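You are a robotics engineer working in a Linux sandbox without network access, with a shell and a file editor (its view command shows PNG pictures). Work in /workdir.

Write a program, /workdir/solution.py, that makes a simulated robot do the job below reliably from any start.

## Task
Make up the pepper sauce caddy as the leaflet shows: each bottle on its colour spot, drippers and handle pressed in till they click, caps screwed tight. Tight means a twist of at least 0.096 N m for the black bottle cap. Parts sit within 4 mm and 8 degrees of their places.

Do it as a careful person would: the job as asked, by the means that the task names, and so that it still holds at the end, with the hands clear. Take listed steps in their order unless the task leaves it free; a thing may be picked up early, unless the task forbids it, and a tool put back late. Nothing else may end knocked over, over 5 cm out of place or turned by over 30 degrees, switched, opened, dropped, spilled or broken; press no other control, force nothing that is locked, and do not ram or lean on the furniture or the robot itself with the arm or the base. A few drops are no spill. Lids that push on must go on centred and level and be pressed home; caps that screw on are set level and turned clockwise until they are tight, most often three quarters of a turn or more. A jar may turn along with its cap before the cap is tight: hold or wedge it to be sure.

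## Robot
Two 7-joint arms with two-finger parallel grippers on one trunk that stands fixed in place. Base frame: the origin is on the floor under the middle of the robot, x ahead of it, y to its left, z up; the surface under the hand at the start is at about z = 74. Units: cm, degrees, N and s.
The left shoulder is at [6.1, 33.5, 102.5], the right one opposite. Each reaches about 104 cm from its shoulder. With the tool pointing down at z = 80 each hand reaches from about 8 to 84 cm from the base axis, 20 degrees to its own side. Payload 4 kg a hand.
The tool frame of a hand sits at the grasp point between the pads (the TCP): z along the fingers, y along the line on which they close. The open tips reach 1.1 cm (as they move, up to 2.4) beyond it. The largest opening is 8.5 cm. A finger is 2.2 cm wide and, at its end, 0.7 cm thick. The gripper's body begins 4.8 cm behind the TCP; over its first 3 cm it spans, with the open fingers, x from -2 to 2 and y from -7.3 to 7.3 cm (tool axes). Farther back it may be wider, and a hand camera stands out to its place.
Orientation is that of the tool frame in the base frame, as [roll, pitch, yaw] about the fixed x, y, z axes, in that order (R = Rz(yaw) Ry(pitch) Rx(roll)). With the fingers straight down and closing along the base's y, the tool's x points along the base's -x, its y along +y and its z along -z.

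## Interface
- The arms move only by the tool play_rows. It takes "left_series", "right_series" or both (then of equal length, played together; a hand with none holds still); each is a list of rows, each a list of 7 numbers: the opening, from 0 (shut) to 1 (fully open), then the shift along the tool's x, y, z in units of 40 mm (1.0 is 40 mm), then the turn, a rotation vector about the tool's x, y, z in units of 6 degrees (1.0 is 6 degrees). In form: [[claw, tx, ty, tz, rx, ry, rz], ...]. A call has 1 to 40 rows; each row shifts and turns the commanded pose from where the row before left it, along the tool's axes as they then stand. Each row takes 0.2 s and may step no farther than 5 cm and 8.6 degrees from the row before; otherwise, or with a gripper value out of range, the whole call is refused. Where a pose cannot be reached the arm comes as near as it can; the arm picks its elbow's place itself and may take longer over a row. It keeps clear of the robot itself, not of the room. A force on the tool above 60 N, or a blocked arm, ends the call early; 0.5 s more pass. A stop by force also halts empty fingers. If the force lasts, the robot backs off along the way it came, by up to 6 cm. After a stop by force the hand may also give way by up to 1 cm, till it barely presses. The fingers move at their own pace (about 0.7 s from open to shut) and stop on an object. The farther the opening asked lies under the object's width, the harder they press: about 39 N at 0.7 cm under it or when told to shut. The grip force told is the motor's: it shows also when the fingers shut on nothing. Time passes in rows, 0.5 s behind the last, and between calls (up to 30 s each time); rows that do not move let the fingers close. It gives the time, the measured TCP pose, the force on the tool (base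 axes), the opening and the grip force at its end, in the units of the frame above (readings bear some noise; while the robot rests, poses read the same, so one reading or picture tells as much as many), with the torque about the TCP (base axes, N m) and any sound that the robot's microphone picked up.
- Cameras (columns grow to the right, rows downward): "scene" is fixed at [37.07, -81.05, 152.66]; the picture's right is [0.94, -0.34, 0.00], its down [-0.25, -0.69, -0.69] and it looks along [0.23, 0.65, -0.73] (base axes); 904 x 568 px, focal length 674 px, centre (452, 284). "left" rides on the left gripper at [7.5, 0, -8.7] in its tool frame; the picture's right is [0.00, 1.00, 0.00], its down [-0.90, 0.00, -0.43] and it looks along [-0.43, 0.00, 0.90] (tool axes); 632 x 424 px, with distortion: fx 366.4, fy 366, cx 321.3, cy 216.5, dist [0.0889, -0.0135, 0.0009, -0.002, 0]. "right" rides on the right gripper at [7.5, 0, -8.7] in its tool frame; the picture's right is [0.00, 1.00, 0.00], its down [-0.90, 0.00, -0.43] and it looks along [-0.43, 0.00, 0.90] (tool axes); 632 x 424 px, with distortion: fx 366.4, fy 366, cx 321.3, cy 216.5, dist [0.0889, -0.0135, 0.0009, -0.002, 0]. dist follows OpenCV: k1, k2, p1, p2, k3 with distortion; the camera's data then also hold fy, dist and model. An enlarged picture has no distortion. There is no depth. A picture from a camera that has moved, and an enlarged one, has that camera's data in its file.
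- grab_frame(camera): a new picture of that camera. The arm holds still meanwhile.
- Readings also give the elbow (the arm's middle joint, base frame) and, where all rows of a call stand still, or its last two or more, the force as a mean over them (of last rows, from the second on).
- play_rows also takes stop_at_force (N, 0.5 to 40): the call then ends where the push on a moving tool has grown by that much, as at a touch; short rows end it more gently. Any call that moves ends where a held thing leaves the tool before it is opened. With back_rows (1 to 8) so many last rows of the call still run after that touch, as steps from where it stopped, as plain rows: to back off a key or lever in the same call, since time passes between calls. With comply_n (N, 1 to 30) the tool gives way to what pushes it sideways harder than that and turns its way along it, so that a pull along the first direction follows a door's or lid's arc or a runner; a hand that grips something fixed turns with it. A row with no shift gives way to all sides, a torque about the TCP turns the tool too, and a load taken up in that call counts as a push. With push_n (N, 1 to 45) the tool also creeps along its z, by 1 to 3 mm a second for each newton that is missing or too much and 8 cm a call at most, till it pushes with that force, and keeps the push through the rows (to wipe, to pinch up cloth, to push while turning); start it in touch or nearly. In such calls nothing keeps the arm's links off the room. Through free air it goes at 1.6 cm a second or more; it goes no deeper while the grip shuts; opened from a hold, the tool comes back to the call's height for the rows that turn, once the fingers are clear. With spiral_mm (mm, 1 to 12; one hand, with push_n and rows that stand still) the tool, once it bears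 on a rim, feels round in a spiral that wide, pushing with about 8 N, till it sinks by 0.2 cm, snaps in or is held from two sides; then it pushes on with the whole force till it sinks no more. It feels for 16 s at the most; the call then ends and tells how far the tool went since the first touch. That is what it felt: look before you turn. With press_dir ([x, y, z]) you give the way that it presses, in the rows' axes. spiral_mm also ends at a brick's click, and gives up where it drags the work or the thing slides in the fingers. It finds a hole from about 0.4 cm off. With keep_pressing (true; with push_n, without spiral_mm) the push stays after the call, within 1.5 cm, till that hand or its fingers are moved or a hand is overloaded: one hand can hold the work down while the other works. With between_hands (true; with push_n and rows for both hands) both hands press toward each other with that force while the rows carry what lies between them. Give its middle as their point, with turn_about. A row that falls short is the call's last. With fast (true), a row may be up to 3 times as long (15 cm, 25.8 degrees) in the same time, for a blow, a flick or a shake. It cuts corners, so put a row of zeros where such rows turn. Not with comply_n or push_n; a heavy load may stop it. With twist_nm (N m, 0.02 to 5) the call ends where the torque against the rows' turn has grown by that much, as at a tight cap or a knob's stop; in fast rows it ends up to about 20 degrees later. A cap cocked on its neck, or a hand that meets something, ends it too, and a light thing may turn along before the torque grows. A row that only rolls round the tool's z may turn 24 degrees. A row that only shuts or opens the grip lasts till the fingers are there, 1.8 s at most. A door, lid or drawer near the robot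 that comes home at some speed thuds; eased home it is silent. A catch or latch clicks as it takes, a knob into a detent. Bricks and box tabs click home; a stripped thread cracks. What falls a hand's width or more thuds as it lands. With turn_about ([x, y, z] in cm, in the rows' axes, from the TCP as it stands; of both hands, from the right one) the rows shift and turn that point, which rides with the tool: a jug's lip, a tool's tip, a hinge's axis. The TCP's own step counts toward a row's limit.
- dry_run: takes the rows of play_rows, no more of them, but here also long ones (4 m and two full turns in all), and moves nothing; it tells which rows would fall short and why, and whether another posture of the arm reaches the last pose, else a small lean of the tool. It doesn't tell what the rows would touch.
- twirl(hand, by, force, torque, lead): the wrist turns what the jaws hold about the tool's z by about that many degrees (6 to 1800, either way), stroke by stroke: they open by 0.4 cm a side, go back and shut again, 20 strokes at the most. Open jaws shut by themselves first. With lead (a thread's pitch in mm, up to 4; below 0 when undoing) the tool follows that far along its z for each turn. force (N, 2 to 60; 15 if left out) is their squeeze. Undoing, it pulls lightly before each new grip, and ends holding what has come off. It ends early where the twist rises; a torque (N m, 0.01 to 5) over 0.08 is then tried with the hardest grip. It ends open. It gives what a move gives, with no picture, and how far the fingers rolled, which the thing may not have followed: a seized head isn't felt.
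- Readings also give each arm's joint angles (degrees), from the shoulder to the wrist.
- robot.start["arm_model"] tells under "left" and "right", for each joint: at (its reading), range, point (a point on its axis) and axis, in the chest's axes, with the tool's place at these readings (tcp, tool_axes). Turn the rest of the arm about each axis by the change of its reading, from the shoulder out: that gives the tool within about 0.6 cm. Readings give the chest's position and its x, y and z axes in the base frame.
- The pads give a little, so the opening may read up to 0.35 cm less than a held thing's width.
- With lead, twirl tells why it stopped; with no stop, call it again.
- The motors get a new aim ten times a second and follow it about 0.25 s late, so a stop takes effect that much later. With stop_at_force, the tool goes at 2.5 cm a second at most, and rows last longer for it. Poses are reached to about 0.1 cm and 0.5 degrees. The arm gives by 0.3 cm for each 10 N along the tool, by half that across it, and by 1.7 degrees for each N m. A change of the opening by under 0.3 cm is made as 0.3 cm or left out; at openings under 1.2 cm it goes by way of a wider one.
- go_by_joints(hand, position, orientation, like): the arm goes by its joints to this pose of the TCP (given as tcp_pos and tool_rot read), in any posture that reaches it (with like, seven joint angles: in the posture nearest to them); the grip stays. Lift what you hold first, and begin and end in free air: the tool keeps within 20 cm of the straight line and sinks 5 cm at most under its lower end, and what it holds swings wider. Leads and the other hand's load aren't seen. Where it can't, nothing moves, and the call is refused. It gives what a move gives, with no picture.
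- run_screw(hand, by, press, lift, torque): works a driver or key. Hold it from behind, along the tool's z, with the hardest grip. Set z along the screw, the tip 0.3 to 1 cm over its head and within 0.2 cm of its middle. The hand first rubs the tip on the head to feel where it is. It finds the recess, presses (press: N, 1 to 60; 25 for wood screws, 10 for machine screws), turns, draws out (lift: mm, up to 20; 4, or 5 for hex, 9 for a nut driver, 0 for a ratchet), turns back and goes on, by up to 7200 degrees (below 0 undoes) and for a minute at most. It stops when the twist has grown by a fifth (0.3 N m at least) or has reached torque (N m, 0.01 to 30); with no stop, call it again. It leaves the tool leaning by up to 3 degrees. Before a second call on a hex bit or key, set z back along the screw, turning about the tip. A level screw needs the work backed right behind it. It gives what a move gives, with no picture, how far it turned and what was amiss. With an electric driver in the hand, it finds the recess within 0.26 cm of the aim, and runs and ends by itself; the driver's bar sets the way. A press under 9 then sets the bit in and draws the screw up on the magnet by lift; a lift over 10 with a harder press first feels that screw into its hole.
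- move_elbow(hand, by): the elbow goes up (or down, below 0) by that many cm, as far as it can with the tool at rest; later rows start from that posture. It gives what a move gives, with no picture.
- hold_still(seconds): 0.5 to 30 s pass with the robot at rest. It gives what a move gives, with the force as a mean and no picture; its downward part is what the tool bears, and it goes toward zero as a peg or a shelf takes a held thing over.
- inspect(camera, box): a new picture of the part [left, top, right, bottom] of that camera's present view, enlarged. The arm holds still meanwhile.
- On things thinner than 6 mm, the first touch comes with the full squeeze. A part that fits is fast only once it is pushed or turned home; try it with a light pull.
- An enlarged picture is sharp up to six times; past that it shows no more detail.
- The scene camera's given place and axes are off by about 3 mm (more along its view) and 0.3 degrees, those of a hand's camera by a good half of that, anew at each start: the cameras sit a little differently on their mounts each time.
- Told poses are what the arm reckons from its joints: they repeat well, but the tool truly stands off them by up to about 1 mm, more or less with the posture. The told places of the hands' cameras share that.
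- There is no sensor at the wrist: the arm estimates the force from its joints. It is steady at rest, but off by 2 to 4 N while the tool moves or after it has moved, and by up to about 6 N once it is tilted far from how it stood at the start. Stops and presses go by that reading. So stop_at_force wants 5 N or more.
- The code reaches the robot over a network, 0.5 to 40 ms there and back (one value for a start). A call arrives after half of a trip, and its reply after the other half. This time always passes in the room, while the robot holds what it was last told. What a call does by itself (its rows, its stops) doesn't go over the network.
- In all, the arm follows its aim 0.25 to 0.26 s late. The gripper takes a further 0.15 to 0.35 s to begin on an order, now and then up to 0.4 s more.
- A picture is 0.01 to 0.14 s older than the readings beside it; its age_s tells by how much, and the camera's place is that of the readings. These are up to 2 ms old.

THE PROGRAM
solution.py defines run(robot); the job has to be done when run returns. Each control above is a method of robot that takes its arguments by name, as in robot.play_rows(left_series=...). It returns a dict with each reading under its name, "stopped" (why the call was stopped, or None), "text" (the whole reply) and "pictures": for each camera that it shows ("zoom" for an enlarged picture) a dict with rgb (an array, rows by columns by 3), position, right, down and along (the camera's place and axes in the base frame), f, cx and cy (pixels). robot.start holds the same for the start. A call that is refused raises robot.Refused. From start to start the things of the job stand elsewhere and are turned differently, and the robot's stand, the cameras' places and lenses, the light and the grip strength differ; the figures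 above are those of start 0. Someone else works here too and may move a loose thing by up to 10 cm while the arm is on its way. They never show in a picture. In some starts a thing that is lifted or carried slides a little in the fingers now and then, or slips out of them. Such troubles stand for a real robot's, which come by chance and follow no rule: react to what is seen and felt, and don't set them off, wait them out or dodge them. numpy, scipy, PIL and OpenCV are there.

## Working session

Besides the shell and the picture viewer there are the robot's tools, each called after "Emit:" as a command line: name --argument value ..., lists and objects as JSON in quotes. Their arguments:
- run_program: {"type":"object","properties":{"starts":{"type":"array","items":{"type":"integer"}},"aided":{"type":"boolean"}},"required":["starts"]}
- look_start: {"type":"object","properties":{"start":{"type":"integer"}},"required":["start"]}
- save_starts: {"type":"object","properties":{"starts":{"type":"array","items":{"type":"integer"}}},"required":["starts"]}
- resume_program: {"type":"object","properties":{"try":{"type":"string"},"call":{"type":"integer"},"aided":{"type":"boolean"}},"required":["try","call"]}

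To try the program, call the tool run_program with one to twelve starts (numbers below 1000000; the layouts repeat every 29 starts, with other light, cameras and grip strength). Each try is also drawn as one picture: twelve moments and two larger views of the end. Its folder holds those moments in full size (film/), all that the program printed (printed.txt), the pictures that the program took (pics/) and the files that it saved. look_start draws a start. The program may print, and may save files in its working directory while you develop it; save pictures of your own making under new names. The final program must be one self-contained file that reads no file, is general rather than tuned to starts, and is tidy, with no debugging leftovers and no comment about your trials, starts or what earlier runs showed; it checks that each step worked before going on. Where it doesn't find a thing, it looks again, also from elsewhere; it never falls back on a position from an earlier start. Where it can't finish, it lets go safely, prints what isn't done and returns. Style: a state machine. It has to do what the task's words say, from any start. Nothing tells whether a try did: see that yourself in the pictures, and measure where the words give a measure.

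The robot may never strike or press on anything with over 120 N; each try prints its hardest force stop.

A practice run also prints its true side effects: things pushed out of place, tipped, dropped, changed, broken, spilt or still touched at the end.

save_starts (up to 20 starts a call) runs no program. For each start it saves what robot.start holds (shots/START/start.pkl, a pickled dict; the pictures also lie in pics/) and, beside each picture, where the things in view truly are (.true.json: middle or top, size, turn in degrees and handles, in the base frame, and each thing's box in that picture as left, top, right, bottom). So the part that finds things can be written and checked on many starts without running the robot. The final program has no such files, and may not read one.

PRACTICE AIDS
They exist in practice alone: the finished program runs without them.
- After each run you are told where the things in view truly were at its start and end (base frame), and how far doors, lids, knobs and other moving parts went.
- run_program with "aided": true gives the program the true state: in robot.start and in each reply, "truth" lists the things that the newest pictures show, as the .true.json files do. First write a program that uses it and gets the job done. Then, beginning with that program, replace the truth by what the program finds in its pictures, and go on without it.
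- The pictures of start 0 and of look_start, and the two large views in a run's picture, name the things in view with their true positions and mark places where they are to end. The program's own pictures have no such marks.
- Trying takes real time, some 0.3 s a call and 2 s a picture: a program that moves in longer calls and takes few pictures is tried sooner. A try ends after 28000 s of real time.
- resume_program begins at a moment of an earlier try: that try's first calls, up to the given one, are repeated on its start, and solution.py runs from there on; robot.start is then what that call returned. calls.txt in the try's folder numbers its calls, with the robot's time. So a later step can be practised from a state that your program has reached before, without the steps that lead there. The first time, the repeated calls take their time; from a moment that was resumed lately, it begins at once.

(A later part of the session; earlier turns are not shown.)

```bash
cd /workdir && wc -l src/*.py exp/*.py && cat src/a_geom.py src/b_fit.py
```

```text
    87 src/a_geom.py
   237 src/b_fit.py
   192 src/c_shapes.py
   217 src/d_arm.py
    82 src/e_kinds.py
   118 src/f_find.py
   156 src/g_plan.py
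   462 src/h_job.py
    42 exp/base.py
    18 exp/bias.py
   116 exp/dev.py
    54 exp/dims.py
    21 exp/e1.py
    46 exp/e2.py
    34 exp/e3.py
     6 exp/ed.py
    39 exp/fake.py
    31 exp/lib.py
    31 exp/s1.py
     2 exp/short.py
    21 exp/t_find.py
    17 exp/t_survey.py
    20 exp/tq.py
    24 exp/vis0.py
  2073 total
import copy
import functools
import itertools

import cv2
import numpy as np
from scipy.spatial.transform import Rotation

# ----------------------------------------------------------------------------
# Frames (cm, degrees; poses are 4 x 4 matrices)
# ----------------------------------------------------------------------------

X, Y, Z = np.eye(3)


def frame(position=(0, 0, 0), rotation=np.eye(3)):
    pose = np.eye(4)
    pose[:3, :3], pose[:3, 3] = rotation, position
    return pose


def shift(x=0.0, y=0.0, z=0.0):
    return frame((x, y, z))


def turn(x=0.0, y=0.0, z=0.0):
    """The turn by a rotation vector given in degrees."""
    return frame(rotation=cv2.Rodrigues(np.radians([x, y, z], dtype=float))[0])


def nudge(six):
    return shift(*six[:3]) @ turn(*six[3:])


def inverse(pose):
    return frame(-pose[:3, :3].T @ pose[:3, 3], pose[:3, :3].T)


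def apply(pose, points):
    return np.asarray(points, float) @ pose[:3, :3].T + pose[:3, 3]


def rotation_vector(pose):
    return Rotation.from_matrix(pose[:3, :3]).as_rotvec(degrees=True)


def numbers_of(pose):
    return np.concatenate([pose[:3, 3], rotation_vector(pose)])


def heading(pose):
    return float(np.degrees(np.arctan2(pose[1, 0], pose[0, 0])))


def lean(pose):
    """The angle between a frame's z axis and the vertical."""
    return float(np.degrees(np.arccos(min(1.0, abs(pose[2, 2])))))


def wrap(angle, period=360.0):
    return (angle + period / 2) % period - period / 2


def norm(vectors):
    return np.linalg.norm(vectors, axis=-1)


def unit(vectors):
    return vectors / np.maximum(norm(vectors), 1e-9)[..., None]


def apart(a, b):
    """The level distance between two poses."""
    return float(norm(a[:2, 3] - b[:2, 3]))


def mirrored(*values):
    return itertools.product(*[(-v, v) for v in values])


def lattice(xs, ys, zs):
    return np.array(list(itertools.product(xs, ys, zs)), float)


def circle(radius, height, count=12):
    angles = np.linspace(0, 2 * np.pi, count, endpoint=False)
    return np.stack([radius * np.cos(angles), radius * np.sin(angles), np.full(count, height)], 1)


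# ----------------------------------------------------------------------------
# Shapes, pictures, and the fit of a shape's edges to pictures
# ----------------------------------------------------------------------------

class Shape:
    """A rigid thing: the edges that show in a picture, and its solids (glass hides nothing)."""

    def __init__(self, spacing):
        self.spacing = spacing
        self.points, self.tangents = np.zeros((0, 3)), np.zeros((0, 3))
        self.rods, self.boxes, self.drums, self.glass = [], [], [], []

    def _add(self, points, tangents):
        self.points = np.vstack([self.points, points])
        self.tangents = np.vstack([self.tangents, np.broadcast_to(tangents, points.shape)])

    def _along(self, a, b):
        count = max(1, int(norm(b - a) / self.spacing))
        return a + np.outer((np.arange(count) + 1) / (count + 1), b - a)

    def line(self, *corners):
        corners = np.array(corners, float)
        for a, b in zip(corners, corners[1:]):
            self._add(self._along(a, b), unit(b - a))

    def ring(self, centre, radius, u=X, v=Y, count=12):
        count = max(count, int(2 * np.pi * radius / self.spacing))
        angles = np.linspace(0, 2 * np.pi, count, endpoint=False)[:, None]
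        self._add(centre + radius * (np.cos(angles) * u + np.sin(angles) * v),
                  np.cos(angles) * v - np.sin(angles) * u)

    def rod(self, a, b, radius):
        """The two outlines of a cylinder, which depend on where it is seen from."""
        a, b = np.array(a, float), np.array(b, float)
        self.rods.append((self._along(a, b), unit(b - a), radius))

    def box(self, a, b):
        self.boxes.append((np.minimum(a, b), np.maximum(a, b)))

    def block(self, a, b):
        """A box whose top shows its four edges."""
        self.box(a, b)
        self.line((a[0], a[1], b[2]), (b[0], a[1], b[2]), b, (a[0], b[1], b[2]), (a[0], a[1], b[2]))

    def drum(self, radius, bottom, top):
        self.drums.append((radius, bottom, top))

    def edges(self, eye):
        points, tangents = [self.points], [self.tangents]
        for axis_points, axis, radius in self.rods:
            across = eye - axis_points[0]
            across -= axis * (across @ axis)
            cosine = min(0.99, radius / max(norm(across), 1e-6))
            for side in (-1, 1):
                sideways = side * np.sqrt(1 - cosine ** 2) * np.cross(axis, unit(across))
                points.append(axis_points + radius * (cosine * unit(across) + sideways))
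                tangents.append(np.broadcast_to(axis, axis_points.shape))
        return np.vstack(points), np.vstack(tangents)

    def hides(self, points, eye, grow=-0.02):
        """Which of the points the solids hide from the eye (all in the shape's frame)."""
        ray = eye - points
        ray = np.where(np.abs(ray) < 1e-9, 1e-9, ray)
        hidden = np.zeros(len(points), bool)
        for low, high in self.boxes:
            a, b = (low - grow - points) / ray, (high + grow - points) / ray
            enter, leave = np.minimum(a, b).max(1), np.maximum(a, b).min(1)
            hidden |= np.maximum(enter, 0) < np.minimum(leave, 1)
        for radius, bottom, top in self.drums:
            a, b = (bottom - grow - points[:, 2]) / ray[:, 2], (top + grow - points[:, 2]) / ray[:, 2]
            enter, leave = np.maximum(np.minimum(a, b), 0), np.minimum(np.maximum(a, b), 1)
            nearest = -(points[:, :2] * ray[:, :2]).sum(1) / (ray[:, :2] ** 2).sum(1)
            nearest = np.minimum(np.maximum(nearest, enter), leave)
            hidden |= (enter < leave) & (norm(points[:, :2] + nearest[:, None] * ray[:, :2]) < radius + grow)
        return hidden

    def distance(self, points):
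        """How far each point is from the nearest solid (below zero inside it)."""
        beyond = [np.abs(points - (low + high) / 2) - (high - low) / 2 for low, high in self.boxes]
        beyond += [np.stack([norm(points[..., :2]) - radius,
                             np.abs(points[..., 2] - (bottom + top) / 2) - (top - bottom) / 2], -1)
                   for radius, bottom, top in self.drums + self.glass]
        return np.min([norm(np.maximum(b, 0)) + np.minimum(b.max(-1), 0) for b in beyond], 0)

    def clouds(self, count=2):
        """For each solid, points on its outside."""
        angles = np.radians(np.arange(0, 360, 45))
        return ([lattice(*np.linspace(low, high, count).T) for low, high in self.boxes]
                + [np.array([(radius * np.cos(a), radius * np.sin(a), z) for a in angles for z in (bottom, top)])
                   for radius, bottom, top in self.drums + self.glass])


class View:
    """A picture with its camera's pose (x right, y down, z along) and what stands in the way."""

    def __init__(self, picture, mount=np.eye(4)):
        axes = np.array([picture[k] for k in ("right", "down", "along")], float).T
        self.told = frame(picture["position"], Rotation.from_matrix(axes).as_matrix())
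        self.pose = self.told @ mount
        self.rgb = picture["rgb"].astype(np.float32)
        self.focal = np.array([picture["f"], picture.get("fy", picture["f"])], float)
        self.centre = np.array([picture["cx"], picture["cy"]], float) - 0.5
        self.distortion = picture.get("dist")
        self.size = np.array(self.rgb.shape[1::-1])
        self.blockers = []

    @property
    def eye(self):
        return self.pose[:3, 3]

    def seen_from(self, pose):
        """The same view with its poses given in another frame."""
        view, back = copy.copy(self), inverse(pose)
        view.pose = back @ self.pose
        view.blockers = [(shape, back @ at, grow) for shape, at, grow in self.blockers]
        return view

    def project(self, points):
        local = (points - self.eye) @ self.pose[:3, :3]
        xy = np.clip(local[..., :2] / np.maximum(local[..., 2:], 1e-3), -1.6, 1.6)
        if self.distortion is not None:
            k1, k2, p1, p2, k3 = self.distortion
            x, y, r2 = xy[..., 0], xy[..., 1], np.minimum((xy ** 2).sum(-1), 2.0)
            gain = 1 + r2 * (k1 + r2 * (k2 + r2 * k3))
            xy = np.stack([x * gain + 2 * p1 * x * y + p2 * (r2 + 2 * x * x),
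                           y * gain + p1 * (r2 + 2 * y * y) + 2 * p2 * x * y], -1)
        return xy * self.focal + self.centre

    def scale(self, point):
        """Pixels per cm at a point."""
        return self.focal[0] / max(1.0, (point - self.eye) @ self.pose[:3, 2])

    def inside(self, pixels, margin=2):
        return ((pixels >= margin) & (pixels < self.size - 1 - margin)).all(-1)

    def sees(self, points, margin=2):
        seen = self.inside(self.project(points), margin)
        for shape, pose, grow in self.blockers:
            back = inverse(pose)
            seen[seen] = ~shape.hides(apply(back, points[seen]), apply(back, self.eye), grow)
        return seen

    def sample(self, pixels, image=None):
        flat = pixels.reshape(len(pixels), -1, 2).astype(np.float32)
        image = self.rgb if image is None else image
        values = cv2.remap(image, flat, None, cv2.INTER_LINEAR, borderMode=cv2.BORDER_REPLICATE)
        return values.reshape(pixels.shape[:-1] + image.shape[2:])


class EdgeProbe:
    """How strong an edge is at each distance across a shape's expected edges in one picture."""

    STEPS = 24

    def __init__(self, view, shape, pose, span):
        eye = apply(inverse(pose), view.eye)
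        local, tangents = shape.edges(eye)
        points = apply(pose, local)
        pixels = view.project(points)
        scale = view.scale(points.mean(0))
        along = (view.project(points + 0.01 * tangents @ pose[:3, :3].T) - pixels) / (0.01 * scale)
        keep = view.sees(points, 5) & ~shape.hides(local, eye) & (norm(along) > 0.2)
        self.view, self.local, self.pixels, self.keep = view, local[keep], pixels[keep], keep
        self.count = int(keep.sum())
        self.step = max(0.5, span * scale / self.STEPS)
        self.pixel = 1 / scale
        along = unit(along[keep])
        self.normal = along[:, ::-1] * [1, -1]
        if not self.count:
            return
        across = np.arange(-self.STEPS - 6, self.STEPS + 7) * self.step
        width = np.linspace(-1, 1, 7) * min(5.0, 0.25 * shape.spacing * scale)
        grid = (self.pixels[:, None, None] + across[:, None, None] * self.normal[:, None, None]
                + width[:, None] * along[:, None, None])
        profile = view.sample(grid).mean(2)
        profile = cv2.GaussianBlur(profile, (9, 1), max(0.8, 1.0 / self.step))
        slope = norm(profile[:, 2:] - profile[:, :-2]) / (2 * min(self.step, 1.0))
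        slope = slope[:, 4:-4] * 120 / (60 + profile[:, 5:-5].mean(2))
        left, middle, right = slope[:, :-2], slope[:, 1:-1], slope[:, 2:]
        is_peak = (middle >= left) & (middle > right)
        between = 0.5 * (left - right) / np.minimum(left + right - 2 * middle, -1e-6)
        self.places = (np.arange(-self.STEPS, self.STEPS + 1) + between * is_peak) * self.step * self.pixel
        self.strength = is_peak * middle ** 2 / (middle ** 2 + 5.0 ** 2)

    def offsets(self, pose):
        """How far (cm) the edges of the shape in this pose lie across from the probed ones."""
        return ((self.view.project(apply(pose, self.local)) - self.pixels) * self.normal).sum(1) * self.pixel


def fit_edges(views, shape, pose_of, spread, tolerance=0.03, start=None):
    """Fits pose_of(numbers) to the pictures; spread is the doubt about each number.

    Gives the numbers, the share of the edges that the pictures bear out, and the numbers' doubt."""
    spread = np.array(spread, float)
    numbers = np.zeros(len(spread)) if start is None else np.array(start, float)
    trials = np.random.default_rng(0).normal(size=(1500, len(spread)))
    support, doubt = 0.0, spread
    for stage, span in enumerate((None, 6 * tolerance, 4 * tolerance)):
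        pose = pose_of(numbers)
        moved = [pose_of(numbers + step) for step in np.diag(spread * 0.01)]
        if span is None:
            corners = shape.edges(10 * Z)[0]
            reach = norm(np.hstack([apply(m, corners) - apply(pose, corners) for m in moved]))
            span = max(8 * tolerance, 200 * np.percentile(reach, 75))
        probes = [p for p in (EdgeProbe(v, shape, pose, span) for v in views) if p.count]
        if sum(p.count for p in probes) < 8:
            return numbers, 0.0, spread
        slopes = np.vstack([np.stack([p.offsets(m) * 100 for m in moved], 1) for p in probes])
        places, strength = np.vstack([p.places for p in probes]), np.vstack([p.strength for p in probes])
        sharp = np.concatenate([np.full(p.count, max(tolerance, 0.9 * p.pixel)) for p in probes])
        prior, change = numbers / spread, np.zeros(len(spread))
        if stage == 0:
            cell = np.concatenate([np.full(p.count, p.step * p.pixel) for p in probes])
            rows = np.arange(len(cell))
            for size, blur in ((1.0, 3.0), (0.4, 1.8), (0.15, 1.2)):
                field = np.pad(cv2.GaussianBlur(strength, (13, 1), blur), ((0, 0), (1, 1)))
                guesses = change + size * trials * (np.arange(len(trials)) > 0)[:, None]
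                columns = np.rint(guesses @ slopes.T / cell).astype(int) + EdgeProbe.STEPS + 1
                score = field[rows, np.clip(columns, 0, field.shape[1] - 1)].mean(1)
                change = guesses[np.argmax(score * np.exp(-0.01 * norm(prior + guesses) ** 2))]
        for widen in (2.5, 2.0, 1.5, 1.2, 1.0, 1.0):
            misses = places - (slopes @ change)[:, None]
            pull = strength * np.exp(-0.5 * (misses / (widen * sharp[:, None])) ** 2)
            best = np.arange(len(pull)), pull.argmax(1)
            weight = pull[best] / (1.5 * sharp) ** 2
            normal = slopes.T @ (slopes * weight[:, None]) + np.eye(len(spread))
            change = change + np.linalg.solve(normal, slopes.T @ (weight * misses[best]) - prior - change)
        numbers = numbers + change * spread
        support, doubt = float(pull[best].mean()), np.sqrt(np.diag(np.linalg.inv(normal))) * spread
    return numbers, support, doubt


def best_of(fits):
    """Of several (support, pose), the pose that the pictures bear out best."""
    return max(fits, key=lambda fit: fit[0])[1]
```

```bash
cd /workdir && cat src/c_shapes.py src/d_arm.py
```

```text
# ----------------------------------------------------------------------------
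# The kit's parts (each with its origin in the middle of its foot) and the hand
# ----------------------------------------------------------------------------

FLOOR, RIM = 0.8, 5.2                       # heights in the caddy
CELL = 2.7                                  # a colour spot lies this far from both dividers
SOCKET, SOCKET_TOP = 7.4, 3.4
PLATE_HEIGHT = 4.4
RACK_FLOOR, RACK_PITCH = 0.4, 4.5
COLLAR, MOUTH = 9.5, 11.2                   # heights on a bottle
PLUG, FLANGE_TOP, NOZZLE_TOP = 0.8, 1.6, 2.0
CAP_HEIGHT = 3.2
BAR = 15.0                                  # height of the handle's bar over its feet
LEAFLET_SLOPE = np.array([0.577, 0, 1])


def caddy_shape():
    shape = Shape(0.4)
    inner, groove = 4.955, 0.465
    for signs in mirrored(1, 1):
        m = np.array([*signs, 1])
        shape.line(*m * [(6.0, 0, RIM), (6.0, groove, RIM), (inner, groove, RIM), (inner, inner, RIM),
                         (groove, inner, RIM), (groove, 5.45, RIM), (0, 5.45, RIM)])
        shape.line(*m * [(0, 5.95, RIM), (6.4, 5.95, RIM), (6.4, 0, RIM)])
        shape.line(*m * [(6.4, 5.95, FLOOR), (8.6, 5.95, FLOOR), (8.6, 1.6, FLOOR)])
        shape.line(*m * [(6.4, 1.6, SOCKET_TOP), (8.6, 1.6, SOCKET_TOP), (8.6, 0, SOCKET_TOP)])
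        shape.line(*m * [(inner, groove, RIM), (inner, groove, FLOOR), (inner, inner, FLOOR),
                         (groove, inner, FLOOR), (groove, inner, RIM)])
        for on_floor, on_wall in ((1.617, 1.27), (1.17, 0.87)):
            shape.ring(m * (CELL, CELL, FLOOR + 0.02), on_floor)
            shape.ring(m * (CELL, 5.98, 3.05), on_wall, X, Z)
        shape.box(m * (inner, groove, 0), m * (6.4, 5.95, RIM))
        shape.box(m * (groove, inner, 0), m * (6.4, 5.95, RIM))
    for side in (-1, 1):
        shape.box((side * 6.0, -5.95, 0), (side * 6.4, 5.95, RIM))
        shape.box((-6.4, side * 5.45, 0), (6.4, side * 5.95, RIM))
        shape.box((side * 6.4, -1.6, 0), (side * 8.6, 1.6, SOCKET_TOP))
        shape.ring((side * SOCKET, 0, SOCKET_TOP), 0.567)
    shape.box((-8.6, -5.95, 0), (8.6, 5.95, FLOOR))
    return shape


def divider_shape(half, slot_on_top):
    shape = Shape(0.2)
    thick, top, slot = 0.405, PLATE_HEIGHT, 0.465
    for signs in mirrored(1, 1):
        m = np.array([*signs, 1])
        inner = 0.6 if slot_on_top else 0.0
        shape.line(*m * [(inner, thick, top), (half, thick, top), (half, thick, 0), (0.6, thick, 0)])
    for side in (-1, 1):
        across = [(half, top), (half, 0)] + [(0.6, top)] * slot_on_top
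        for x, z in across:
            shape.line((side * x, -thick, z), (side * x, thick, z))
            shape.line((side * x, -0.7 * thick, z), (side * x, 0.7 * thick, z))
        shape.box((side * slot, -thick, 0), (side * half, thick, top))
    low = 0 if slot_on_top else top / 2
    shape.box((-half, -thick, low), (half, thick, low + top / 2))
    return shape


def rack_shape():
    shape = Shape(0.5)
    shape.block((-9.5, -6, 0), (9.5, 6, RACK_FLOOR))
    shape.block((-9.5, 3, 0), (9.5, 6, 2.4))
    for side in (-1, 1):
        shape.ring((side * SOCKET, RACK_PITCH, 2.4), 0.6)
        for middle in (-RACK_PITCH, 0):
            shape.block((-7, middle + side * 0.5, 0), (7, middle + side * 1.1, 1.6))
    return shape


def strip_shape():
    shape = Shape(0.5)
    shape.block((-9, -2, 0), (9, 2, 1.2))
    return shape


def leaflet_shape():
    """A sheet that leans back from its lower edge."""
    shape = Shape(1.0)
    top = LEAFLET_SLOPE * 25.7
    shape.line(top - 21 * Y, -21 * Y, 21 * Y, top + 21 * Y)
    for height in np.arange(0, top[2], 1.5):
        shape.box(LEAFLET_SLOPE * height - 21 * Y, (top[0] + 8, 21, height + 1.5))
    return shape


def handle_shape():
    shape = Shape(0.35)
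    for side in (-1, 1):
        x = side * SOCKET
        shape.rod((x, 0, 0.2), (x, 0, BAR - 0.9), 0.49)
        shape.ring((side * 8.1, 0, BAR), 0.9, Y, Z)
        shape.ring((x, 0, 0.15), 0.48, count=60)
        shape.box((x - 0.33, -0.33, 0), (x + 0.33, 0.33, BAR))
        shape.box((x - 0.45, -0.15, 0), (x + 0.45, 0.15, BAR))
        shape.box((x - 0.15, -0.45, 0), (x + 0.15, 0.45, BAR))
    shape.rod((-8.1, 0, BAR), (8.1, 0, BAR), 0.9)
    shape.box((-8.1, -0.63, BAR - 0.63), (8.1, 0.63, BAR + 0.63))
    return shape


def bottle_shape():
    shape = Shape(0.2)
    for quarter in range(4):
        side = turn(z=90 * quarter)
        shape.line(*apply(side, [(2.115, -1.52, 2.95), (2.115, 1.52, 2.95), (2.115, 1.52, 5.85),
                                 (2.115, -1.52, 5.85), (2.115, -1.52, 2.95)]))
        shape.rod(*apply(side, [(1.62, 1.62, 0.8), (1.62, 1.62, 7.0)]), 0.46)
    for radius in (0.7, 1.1):
        shape.ring((0, 0, MOUTH), radius)
        shape.rod((0, 0, COLLAR + 0.1), (0, 0, MOUTH), radius)
    shape.ring((0, 0, COLLAR), 1.346)
    shape.box((-2.1, -1.6, 0), (2.1, 1.6, 7.3))
    shape.box((-1.6, -2.1, 0), (1.6, 2.1, 7.3))
    shape.drum(1.7, 0, 8.3)
    shape.glass = [(1.35, 8.3, COLLAR), (1.1, COLLAR, MOUTH)]
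    return shape


def dripper_shape():
    shape = Shape(0.12)
    for height, radius in ((PLUG, 1.058), (FLANGE_TOP, 1.058), (FLANGE_TOP, 0.5), (NOZZLE_TOP, 0.305),
                           (NOZZLE_TOP, 0.127), (0.12, 0.645)):
        shape.ring((0, 0, height), radius)
    shape.rod((0, 0, PLUG), (0, 0, FLANGE_TOP), 1.058)
    shape.drum(1.058, PLUG, FLANGE_TOP)
    shape.drum(0.645, 0.12, PLUG)
    shape.drum(0.3, 0, NOZZLE_TOP)
    return shape


def cap_shape():
    shape = Shape(0.15)
    for height, radius in ((0, 1.484), (CAP_HEIGHT - 0.16, 1.452), (CAP_HEIGHT, 1.365)):
        shape.ring((0, 0, height), radius)
    shape.rod((0, 0, 0), (0, 0, 2.8), 1.483)
    shape.drum(1.45, 0, CAP_HEIGHT - 0.17)
    return shape


def finger_tip(width):
    """How far the fingertips reach beyond the TCP at this opening."""
    return np.sqrt(5.75 ** 2 - (width / 2 - 0.55) ** 2) - 3.3


def fingers_shape(width):
    """The fingers as the hand's camera sees them, in the tool's frame."""
    shape = Shape(0.15)
    pad, tip = width / 2 + 0.02, finger_tip(width)
    for side in (-1, 1):
        m = np.array([1, side, 1])
        for back in (0.155, 0.67):
            shape.line(*m * [(1.1, pad + back, tip - 3.74), (1.1, pad + back, tip - 0.3)])
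        shape.line(*m * [(1.1, pad + 0.155, tip - 3.74), (1.1, pad + 0.67, tip - 3.74)])
        shape.line(*m * [(0.87, pad + 0.1, tip), (0.87, pad + 0.65, tip)])
        shape.line(*m * [(-1.08, pad, tip - 0.6), (-1.08, pad, tip - 3.2)])
        shape.line(*m * [(0.7, pad, tip), (-0.7, pad, tip)])
    return shape


def fingers_cover(width):
    """What the fingers hide from the hand's camera."""
    shape = Shape(1.0)
    pad, tip = width / 2, finger_tip(width)
    for side in (-1, 1):
        m = np.array([1, side, 1])
        shape.box(m * (-1.1, pad, tip - 3.8), m * (1.1, pad + 0.7, tip))
        shape.box(m * (-0.8, pad + 0.6, tip - 4.0), m * (0.8, pad + 1.5, tip - 0.8))
        shape.box(m * (-2.0, pad + 0.15, -8.0), m * (2.0, 7.5, tip - 3.6))
    return shape


@functools.lru_cache(None)
def hand_balls(width):
    """The hand as balls (x, y, z, radius) in the tool's frame."""
    pad, tip = width / 2, finger_tip(width)
    swing = np.arctan2(4.4, 3.7) - np.arccos((pad - 0.55) / 5.75)
    knuckle = np.array([3.06 + 3.17 * np.cos(swing + 0.12), -8.35 - 3.17 * np.sin(swing + 0.12)])
    links = [((pad + 0.38, tip - 0.38), (pad + 0.38, tip - 3.4), 0.72, 0.4),
             ((pad + 0.9, tip - 1.5), (pad + 2.2, tip - 4.8), 0.4, 0.6),
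             ((pad + 2.57, tip - 5.1), knuckle, 0.7, 0.65),
             ((pad + 0.77, tip - 4.45), (1.32, -7.75), 1.35, 0.6),
             (knuckle, (3.06, -8.35), 0.9, 0.7)]
    balls = [(side_x * x, side_y * y, z, radius) for a, b, x, radius in links
             for y, z in np.linspace(a, b, 4) for side_x, side_y in mirrored(1, 1)]
    balls += [(0, y, -8.4, 2.2) for y in (-2, 0, 2)] + [(0, 0, z, 3.9) for z in range(-12, -33, -4)]
    balls += [(8.2, 0, -10.2, 3.0), (5, 0, -11.5, 1.5), (-4.5, 0, -11.5, 2.9)]
    balls += [(6, y, -17, 2.2) for y in (-3, 0, 3)]
    return np.array(balls)


# ----------------------------------------------------------------------------
# One arm with its gripper and camera
# ----------------------------------------------------------------------------

TABLE = 74.0
FULL_OPENING = 8.5
DOWN = turn(y=180)


class Trouble(Exception):
    """A step did not work."""


def upright(yaw, pitch=0.0, roll=0.0):
    """The turn of a tool that points down; pitch swings the fingers toward the camera's side."""
    return turn(z=yaw) @ turn(x=roll, y=pitch) @ DOWN


def split(pose):
    """A tool's turn as its lean (a level rotation vector) and its yaw."""
    axis = np.cross(Z, -pose[:3, 2])
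    tilt = unit(axis) * np.degrees(np.arctan2(norm(axis), -pose[2, 2]))
    return tilt, heading(turn(*-tilt) @ pose @ DOWN)


def line(start, end, step=4.0, spin=None):
    """The poses after start on the straight way to end, in steps of at most step cm."""
    (tilt_a, yaw_a), (tilt_b, yaw_b) = split(start), split(end)
    yaw = wrap(yaw_b - yaw_a)
    if spin is not None:
        yaw = spin + wrap(yaw - spin)
    way, tilt = end[:3, 3] - start[:3, 3], tilt_b - tilt_a
    count = int(np.ceil(max(norm(way) / step, np.hypot(yaw, norm(tilt)) / min(7.8, 4 * step), 1)))
    return [shift(*start[:3, 3] + share * way) @ turn(*tilt_a + share * tilt) @ upright(yaw_a + share * yaw)
            for share in np.arange(1, count + 1) / count]


def through(poses, step):
    return [pose for a, b in zip(poses, poses[1:]) for pose in line(a, b, step)]


class Arm:
    def __init__(self, robot, side):
        self.robot, self.side = robot, side
        model = robot.start["arm_model"][side]
        chest = frame(robot.start["chest position"], np.array(robot.start["chest axes"]).T)
        joints = apply(chest, model["point"] + [model["tcp"]])
        self.shoulder = joints[1]
        self.upper, self.fore, self.hand = norm(np.diff(joints[[1, 3, 5, 7]], axis=0))
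        self.reach = self.upper + self.fore - 1.3
        self.roll_sense = np.sign(np.dot(model["axis"][6], model["tool_axes"][2]))
        self.outward = np.sign(self.shoulder[1])
        self.clicks = 0
        self.read(robot.start)
        self.aim, self.opening = self.pose, min(self.width, FULL_OPENING)
        self.lens = View(robot.start["pictures"][side])
        self.camera, self.mount = inverse(self.pose) @ self.lens.told, np.eye(4)
        self.held = None

    def read(self, reply):
        self.pose = frame(reply[self.side + "_tcp_pos"],
                          Rotation.from_euler("xyz", reply[self.side + "_tool_rot"], degrees=True).as_matrix())
        self.width = reply[self.side + "_gripper_width"]
        self.force = np.array(reply[self.side + "_ft_force"])
        self.joints = reply[self.side + "_joint angles"]
        self.stopped = reply["stopped"]
        self.clicks += reply["text"].count("snap")

    def call(self, control, **arguments):
        try:
            reply = getattr(self.robot, control)(**arguments)
        except self.robot.Refused as refusal:
            raise Trouble(f"{control} was refused: {refusal}") from refusal
        if self.side + "_tcp_pos" in reply:
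            self.read(reply)
        return reply

    # Reach

    def wrist(self, pose):
        return pose[:3, 3] - self.hand * pose[:3, 2]

    def posture(self, pose):
        """With the elbow up: the stretch (cm), the upper arm's rise, the forearm's heading,
        the wrist's bend, and its twist (zero with the camera away from the elbow)."""
        way = self.wrist(pose) - self.shoulder
        stretch, ahead = norm(way), unit(way)
        along = min(self.upper, (self.upper ** 2 - self.fore ** 2 + stretch ** 2) / (2 * stretch))
        upper = along * ahead + np.sqrt(self.upper ** 2 - along ** 2) * unit(Z - ahead[2] * ahead)
        fore = unit(way - upper) @ pose[:3, :3]
        return (stretch, *np.degrees([np.arctan2(upper[2], upper[:2] @ unit(way[:2])), np.arctan2(way[1], way[0]),
                                      np.arccos(fore[2]), np.arctan2(fore[1], fore[0])]))

    def strain(self, pose):
        """How awkward a pose is: zero if easy, infinite if out of reach."""
        stretch, rise, _, bend, twist = self.posture(pose)
        if not (33 < stretch < self.reach and rise < 84 and 20 < bend < 110 and abs(twist) < 145):
            return np.inf
        beyond = [(stretch - self.reach + 4) / 3, (rise - 72) / 10, (40 - bend) / 15, (bend - 98) / 10,
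                  (abs(twist) - 100) / 35]
        return float((np.maximum(beyond, 0) ** 2).sum())

    def within_reach(self, pose):
        """The pose, drawn toward the shoulder as far as the arm needs."""
        for _ in range(40):
            stretch, _, _, bend, _ = self.posture(pose)
            if stretch < self.reach + 0.2 and bend < 111:
                break
            pose = shift(*0.5 * unit((self.shoulder - self.wrist(pose))[:2])) @ pose
        return pose

    def spin_to(self, pose):
        """About how far the tool has to yaw to get there without passing the wrist's stop."""
        _, _, bearing, _, _ = self.posture(self.pose)
        _, _, new_bearing, _, new_twist = self.posture(pose)
        return new_twist + self.roll_sense * self.joints[6] + wrap(new_bearing - bearing)

    # Moves

    def miss(self):
        """How far the tool stands from where it was sent (cm, degrees)."""
        off = inverse(self.aim) @ self.pose
        return float(norm(off[:3, 3])), float(norm(rotation_vector(off)))

    def follow(self, path, **options):
        """Plays the poses as rows. Tells whether the call ran to its end."""
        steps = [inverse(a) @ b for a, b in zip([self.aim] + path, path)]
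        rows = [[float(v) for v in (self.opening / FULL_OPENING, *s[:3, 3] / 4, *rotation_vector(s) / 6)]
                for s in steps]
        self.aim = path[-1]
        for first in range(0, len(rows), 40):
            self.call("play_rows", **{self.side + "_series": rows[first:first + 40]}, **options)
            if self.stopped or "push_n" in options:
                self.aim = self.pose
            if self.has_lost_load():
                raise Trouble(f"the {self.held.kind.name} slipped out of the fingers")
            if self.stopped:
                return False
        return True

    def go(self, path, **options):
        """Follows a path through free air to its end."""
        if not self.follow(path, **options):
            raise Trouble(f"the {self.side} arm was stopped: {self.stopped}")
        for second_try in (False, True):
            distance, angle = self.miss()
            if distance < 0.25 and angle < 1.2:
                return
            self.aim = self.pose
            if second_try or distance > 3 or angle > 10 or not self.follow(line(self.aim, path[-1], 1.0)):
                raise Trouble(f"the {self.side} arm fell short by {distance:.1f} cm and {angle:.0f} degrees")

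    def move(self, pose, step=3.0, **options):
        self.go(line(self.aim, pose, step), **options)

    def unwind(self, pose):
        """Goes to a pose by the joints, into the posture with the upper arm ahead and the elbow up."""
        angles = Rotation.from_matrix(pose[:3, :3]).as_euler("xyz", degrees=True)
        self.call("go_by_joints", hand=self.side, position=pose[:3, 3].tolist(), orientation=angles.tolist(),
                  like=[0, 25, 0, 80, 0, 80, float(-self.roll_sense * self.posture(pose)[4])])
        self.aim = self.pose

    def settle(self, pose, points, tolerance=0.035):
        """Corrects the aim until points that ride with the tool are level with their places at this pose."""
        self.move(pose, 1.0)
        for _ in range(5):
            now = apply(self.pose, points)
            if norm((apply(pose, points) - now)[:, :2]).max() < tolerance:
                return
            centre = shift(*now.mean(0))
            error = numbers_of(inverse(centre) @ pose @ inverse(self.pose) @ centre)
            self.follow([centre @ nudge(0.8 * error) @ inverse(centre) @ self.aim])

    def set_opening(self, width):
        self.opening = float(np.clip(width, 0, FULL_OPENING))
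        self.follow([self.aim])

    def push_down(self, force, path=None, **options):
        """Presses straight down, standing still or along a path."""
        path = [self.aim] * 7 + (path or [])
        return self.follow(path, push_n=float(force), press_dir=(-Z @ self.pose[:3, :3]).tolist(), **options)

    def has_lost_load(self):
        return self.held is not None and self.width < self.held.kind.width - 0.45

    # Pictures

    def covered(self, view):
        """Marks what this hand and its load hide in a view."""
        view.blockers.append((fingers_cover(self.width), self.pose, 0.15))
        if self.held:
            view.blockers.append((self.held.kind.shape, self.held.pose, 0.1))
        return view

    def look(self, points=None):
        """A picture from the hand; given points, it is enlarged round them."""
        if points is None:
            picture = self.call("grab_frame", camera=self.side)["pictures"][self.side]
        else:
            self.lens.pose, size = self.pose @ self.camera @ self.mount, self.lens.size
            pixels = np.clip(self.lens.project(points), 0, size)
            half = np.clip(((np.ptp(pixels, axis=0) + 16) / size).max(), 1 / 6, 1) * size / 2
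            middle = np.clip((pixels.min(0) + pixels.max(0)) / 2, half, size - half)
            box = [int(v) for v in (*middle - half, *middle + half)]
            picture = self.call("inspect", camera=self.side, box=box)["pictures"]["zoom"]
        return self.covered(View(picture, self.mount))

    def calibrate(self):
        """Finds how the camera truly sits on its mount from the fingers in its first picture."""
        view = View(self.robot.start["pictures"][self.side])
        numbers, support, _ = fit_edges([view], fingers_shape(self.width),
                                        lambda n: view.told @ inverse(self.camera @ nudge(n)), [0.17] * 6, 0.02)
        if support > 0.5:
            self.mount = nudge(numbers)
        return self.covered(View(self.robot.start["pictures"][self.side], self.mount))
```

```bash
cd /workdir && cat src/e_kinds.py src/f_find.py
```

```text
# ----------------------------------------------------------------------------
# Kinds of things: how each is told in a picture and where it may be gripped
# ----------------------------------------------------------------------------

class Kind:
    """marks: groups of (look, points at one height); period: the turn after which it looks the same;
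    grips: poses of the fingertips; width: what the fingers close on."""

    def __init__(self, name, shape, marks=(), period=180, width=0.0, grips=()):
        self.name, self.shape, self.marks, self.period = name, shape, marks, period
        self.width, self.grips = width, [g @ shift(z=-finger_tip(width)) for g in grips]
        self.outline = np.vstack(shape.clouds())
        self.foot = self.outline[self.outline[:, 2] < 0.15]
        self.height = self.outline[:, 2].max()
        self.radius = norm(self.outline[:, :2]).max()
        self.least_score = 0.2


def border(half_x, half_y, height):
    xs, ys = np.linspace(-half_x, half_x, 9), np.linspace(-half_y, half_y, 7)
    return np.vstack([lattice(xs, ys[[0, -1]], [height]), lattice(xs[[0, -1]], ys, [height])])


def round_grips(height, rise, pitches):
    """Grips from all sides; leaning fingers stay higher by rise times the lean's tangent."""
    return [shift(z=height + rise * np.tan(np.radians(abs(pitch)))) @ upright(yaw, pitch)
            for yaw in range(0, 360, 15) for pitch in pitches]


def bottle_kind(colour):
    marks = [("solid", border(1.6, 1.6, 1.5)), ("solid", border(1.6, 1.6, 6.0)), ("clear", border(2.9, 2.9, 6.0)),
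             (colour, circle(0.8, 7.0))]
    return Kind(colour + " bottle", bottle_shape(), marks, 90, 2.2,
                round_grips(COLLAR + 0.2, 0.8, (0, -12, 12, -24, 24, -33, 33)))


COLOURS = ("brown", "green", "yellow", "red")
BOTTLES = {colour: bottle_kind(colour) for colour in COLOURS}
LEAFLET = Kind("leaflet", leaflet_shape(),
               [("white", lattice([0.577 * z], np.linspace(-20, 20, 21), [z])) for z in (1.0, 5.0)]
               + [("clear", lattice([-1.0], np.linspace(-20, 20, 21), [0])),
                  ("clear", lattice([1.7], [-23.5, -22.3, 22.3, 23.5], [3.0]))], 360)
STRIP = Kind("wooden strip", strip_shape(), [("pine", border(8.3, 1.4, 1.2)), ("clear", border(9.9, 2.9, 1.2))])
RACK = Kind("rack", rack_shape(),
            [("solid", border(8.8, 5.3, 0.4)), ("clear", border(10.4, 6.9, 0.4)), ("pine", border(8.5, 1, 2.4) + 4.5 * Y),
             ("solid", lattice(range(-7, 8), [RACK_PITCH], [RACK_FLOOR + BAR]))], 360)
CADDY = Kind("caddy", caddy_shape(),
             [("cedar", border(5.7, 5.45, RIM)), ("solid", border(8.0, 5.3, 0.4)), ("clear", border(9.5, 6.9, 0.4))],
             180, 1.0, [shift(0, y, RIM - 2.6) @ upright(yaw, pitch)
                        for y in (-5.45, 5.45) for yaw in (0, 180) for pitch in (0, -15, 15)])
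LONG = Kind("long divider", divider_shape(5.9, True), (), 180, 0.8,
            [shift(z=2.7) @ upright(yaw, pitch) for yaw in (0, 180) for pitch in (0, -10, 10, -20, 20)])
SHORT = Kind("short divider", divider_shape(5.34, False), (), 180, 0.8,
             [turn(z=yaw) @ shift(2.0, 0, 2.7) @ upright(0, pitch)
              for yaw in (0, 180) for pitch in (0, -10, 10, -20, 20)])
HANDLE = Kind("handle", handle_shape(), (), 180, 1.8,
              [shift(z=BAR) @ upright(yaw, pitch, roll) @ shift(z=1.3)
               for yaw in (0, 180) for pitch in (0, -12, 12) for roll in (-20, 20, -28, 28)])
DRIPPER = Kind("dripper", dripper_shape(), [("white", circle(0.6, 1.4)), ("clear", circle(1.8, 1.2))], 0, 2.1,
               round_grips(PLUG + 0.2, 0.4, (0, -10, 10, -20, 20)))
CAP = Kind("cap", cap_shape(), [("black", circle(0.9, 2.9)), ("solid", circle(0.9, 0.4)), ("clear", circle(2.2, 2.0))],
           0, 3.0, round_grips(1.4, 0, (0, -10, 10, -20, 20)))


class Thing:
    """A thing on the table, in a hand, or on another thing that it then moves with."""

    def __init__(self, kind, pose, carrier=None):
        self.kind, self.carrier, self.local = kind, carrier, pose

    @property
    def pose(self):
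        return self.carrier.pose @ self.local if self.carrier else self.local

    def rests_on(self, other):
        """Whether this is the other thing or is carried by it."""
        return self is other or isinstance(self.carrier, Thing) and self.carrier.rests_on(other)

    def put(self, pose, carrier):
        self.carrier, self.local = carrier, inverse(carrier.pose) @ pose if carrier else pose


# ----------------------------------------------------------------------------
# Finding things in wide pictures of the table
# ----------------------------------------------------------------------------

# Colours as measured against the table's: log red / green, log blue / green, and the spread of each.
TINTS = {"grey": (0.39, 0.02, 0.12, 0.1), "cedar": (0.79, -0.32, 0.12, 0.14), "pine": (0.63, -0.36, 0.1, 0.14),
         "red": (1.45, -0.08, 0.36, 0.2), "brown": (0.68, -0.1, 0.2, 0.14), "yellow": (0.58, -1.4, 0.16, 0.55),
         "green": (-0.03, -0.75, 0.18, 0.32)}


class Survey:
    """Searches several views for a kind's marks; what has been found is left out of later searches."""

    STEP = 0.4
    XS, YS = np.arange(24, 100, STEP), np.arange(-64, 64, STEP)

    def __init__(self, views):
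        self.views, self.cache = views, {}
        self.looks = [self.looks_of(view) for view in views]
        self.unexplained = [np.ones(view.rgb.shape[:2], np.uint8) for view in views]
        for view, mask in zip(views, self.unexplained):
            for shape, pose, _ in view.blockers:
                self.blank(view, mask, shape, pose)

    @staticmethod
    def looks_of(view):
        """For each look, how well each pixel matches it."""
        top = lattice(np.arange(30, 85, 1.5), np.arange(-55, 55, 1.5), [TABLE])
        table = np.median(view.sample(view.project(top[view.sees(top)])[None])[0], 0)
        ratio = np.log((cv2.GaussianBlur(view.rgb, (0, 0), 0.8) + 4) / (table + 4))
        red, blue, light = ratio[..., 0] - ratio[..., 1], ratio[..., 2] - ratio[..., 1], ratio.mean(2)
        looks = {name: np.exp(-0.5 * (((red - a) / da) ** 2 + ((blue - b) / db) ** 2) ** 2 / 3)
                 for name, (a, b, da, db) in TINTS.items()}
        looks["solid"] = np.clip(np.maximum((np.hypot(red, blue) - 0.1) / 0.15, (-0.7 - light) / 0.3), 0, 1)
        looks["white"] = looks["grey"] * np.clip((light + 0.05) / 0.25, 0, 1)
        looks["black"] = np.maximum(looks["grey"] * np.clip(-light / 0.3, 0, 1), np.clip((-0.9 - light) / 0.3, 0, 1))
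        return looks

    @staticmethod
    def blank(view, mask, shape, pose):
        for cloud in shape.clouds(5):
            hull = cv2.convexHull(np.rint(view.project(apply(pose, cloud))).astype(np.int32))
            cv2.fillConvexPoly(mask, hull, 0)
            cv2.polylines(mask, [hull], True, 0, 5)

    def explain(self, thing):
        for view, mask in zip(self.views, self.unexplained):
            self.blank(view, mask, thing.kind.shape, thing.pose)
            view.blockers.append((thing.kind.shape, thing.pose, 0.1))

    def evidence(self, look, height):
        """A map of how well the views agree on that look at that height over the table."""
        if height not in self.cache:
            points = np.stack(np.broadcast_arrays(self.XS[:, None], self.YS, TABLE + height), -1)
            self.cache[height] = [view.project(points).astype(np.float32) for view in self.views]
        name = "solid" if look == "clear" else look
        values, seen = (np.array([cv2.remap(image, pixels, None, cv2.INTER_LINEAR)
                                  for image, pixels in zip(images, self.cache[height])])
                        for images in ([looks[name] for looks in self.looks], self.unexplained))
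        if name != "solid":
            return (values * seen).sum(0) / (seen.sum(0) + 0.3)
        hull = np.where(seen.any(0), np.where(seen, values, 1).min(0), 0.3)
        return 1 - hull if look == "clear" else hull

    def places(self, kind, count):
        """The best few places for a kind by its marks, as (score, pose)."""
        maps = [self.evidence(look, points[0, 2]).astype(np.float32) for look, points in kind.marks]
        yaws = np.arange(0, kind.period or 1, 4.0 if kind.radius > 5 else 10.0)
        best, best_yaw = np.zeros((2, len(self.XS), len(self.YS)))
        for yaw in yaws:
            score = 1.0
            for evidence, (look, points) in zip(maps, kind.marks):
                cells = np.rint(apply(turn(z=yaw), points)[:, :2] / self.STEP).astype(int)
                half = np.abs(cells).max()
                kernel = np.zeros((2 * half + 1,) * 2, np.float32)
                np.add.at(kernel, tuple((cells + half).T), 1 / len(cells))
                share = cv2.filter2D(evidence, -1, kernel, borderType=cv2.BORDER_REPLICATE)
                score = score * (share ** 2 if look == "clear" else share)
            best, best_yaw = np.maximum(best, score), np.where(score > best, yaw, best_yaw)
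        smooth, found = cv2.GaussianBlur(best, (0, 0), 0.8), []
        for _ in range(count):
            i, j = np.unravel_index(smooth.argmax(), smooth.shape)
            found.append((float(best[i, j]), shift(self.XS[i], self.YS[j], TABLE) @ turn(z=best_yaw[i, j])))
            cv2.circle(smooth, (int(j), int(i)), int(min(kind.radius + 0.8, 4) / self.STEP), 0, -1)
        return found

    def refine(self, kind, pose):
        """Fits a kind's edges near a pose on the table; gives the support and the pose."""
        def pose_of(n):
            return pose @ shift(n[0], n[1]) @ turn(z=n[2])
        spread = [0.3, 0.3, min(8.0, 25 / kind.radius) if kind.period else 1e-3]
        numbers, support, _ = fit_edges(self.views, kind.shape, pose_of, spread, 0.06)
        return support, pose_of(numbers)

    def find(self, kind):
        """The pose of the likeliest thing of this kind that is not yet explained, if there is one."""
        places = self.places(kind, 3)
        turns = (0, -25, 25) if kind.period == 90 else (0, 180) if kind is RACK else (0,)
        fits = [(score, *self.refine(kind, pose @ turn(z=by))) for score, pose in places for by in turns
                if score >= max(kind.least_score, 0.6 * places[0][0])]
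        _, support, pose = max(fits, key=lambda fit: fit[0] * fit[1], default=(0, 0, None))
        return pose if support > 0.3 else None

    def spots(self, caddy):
        """Where each colour's spot lies in the caddy."""
        cells = [np.array([x, y, FLOOR]) for x, y in mirrored(CELL, CELL)]
        match = np.zeros((len(cells), len(COLOURS)))
        for (i, cell), (j, colour) in itertools.product(enumerate(cells), enumerate(COLOURS)):
            points = apply(caddy.pose, cell + circle(0.5, 0.15))
            values = [view.sample(view.project(points)[None], looks[colour])[0][view.sees(points)]
                      for view, looks in zip(self.views, self.looks)]
            match[i, j] = np.concatenate(values + [[0]]).mean()
        order = max(itertools.permutations(range(len(cells))), key=lambda o: match[o, range(len(o))].sum())
        if np.sort(match[order, range(len(order))])[1] < 0.3:
            raise Trouble("the colour spots are not plain to see")
        return {colour: cells[i] for colour, i in zip(COLOURS, order)}
```

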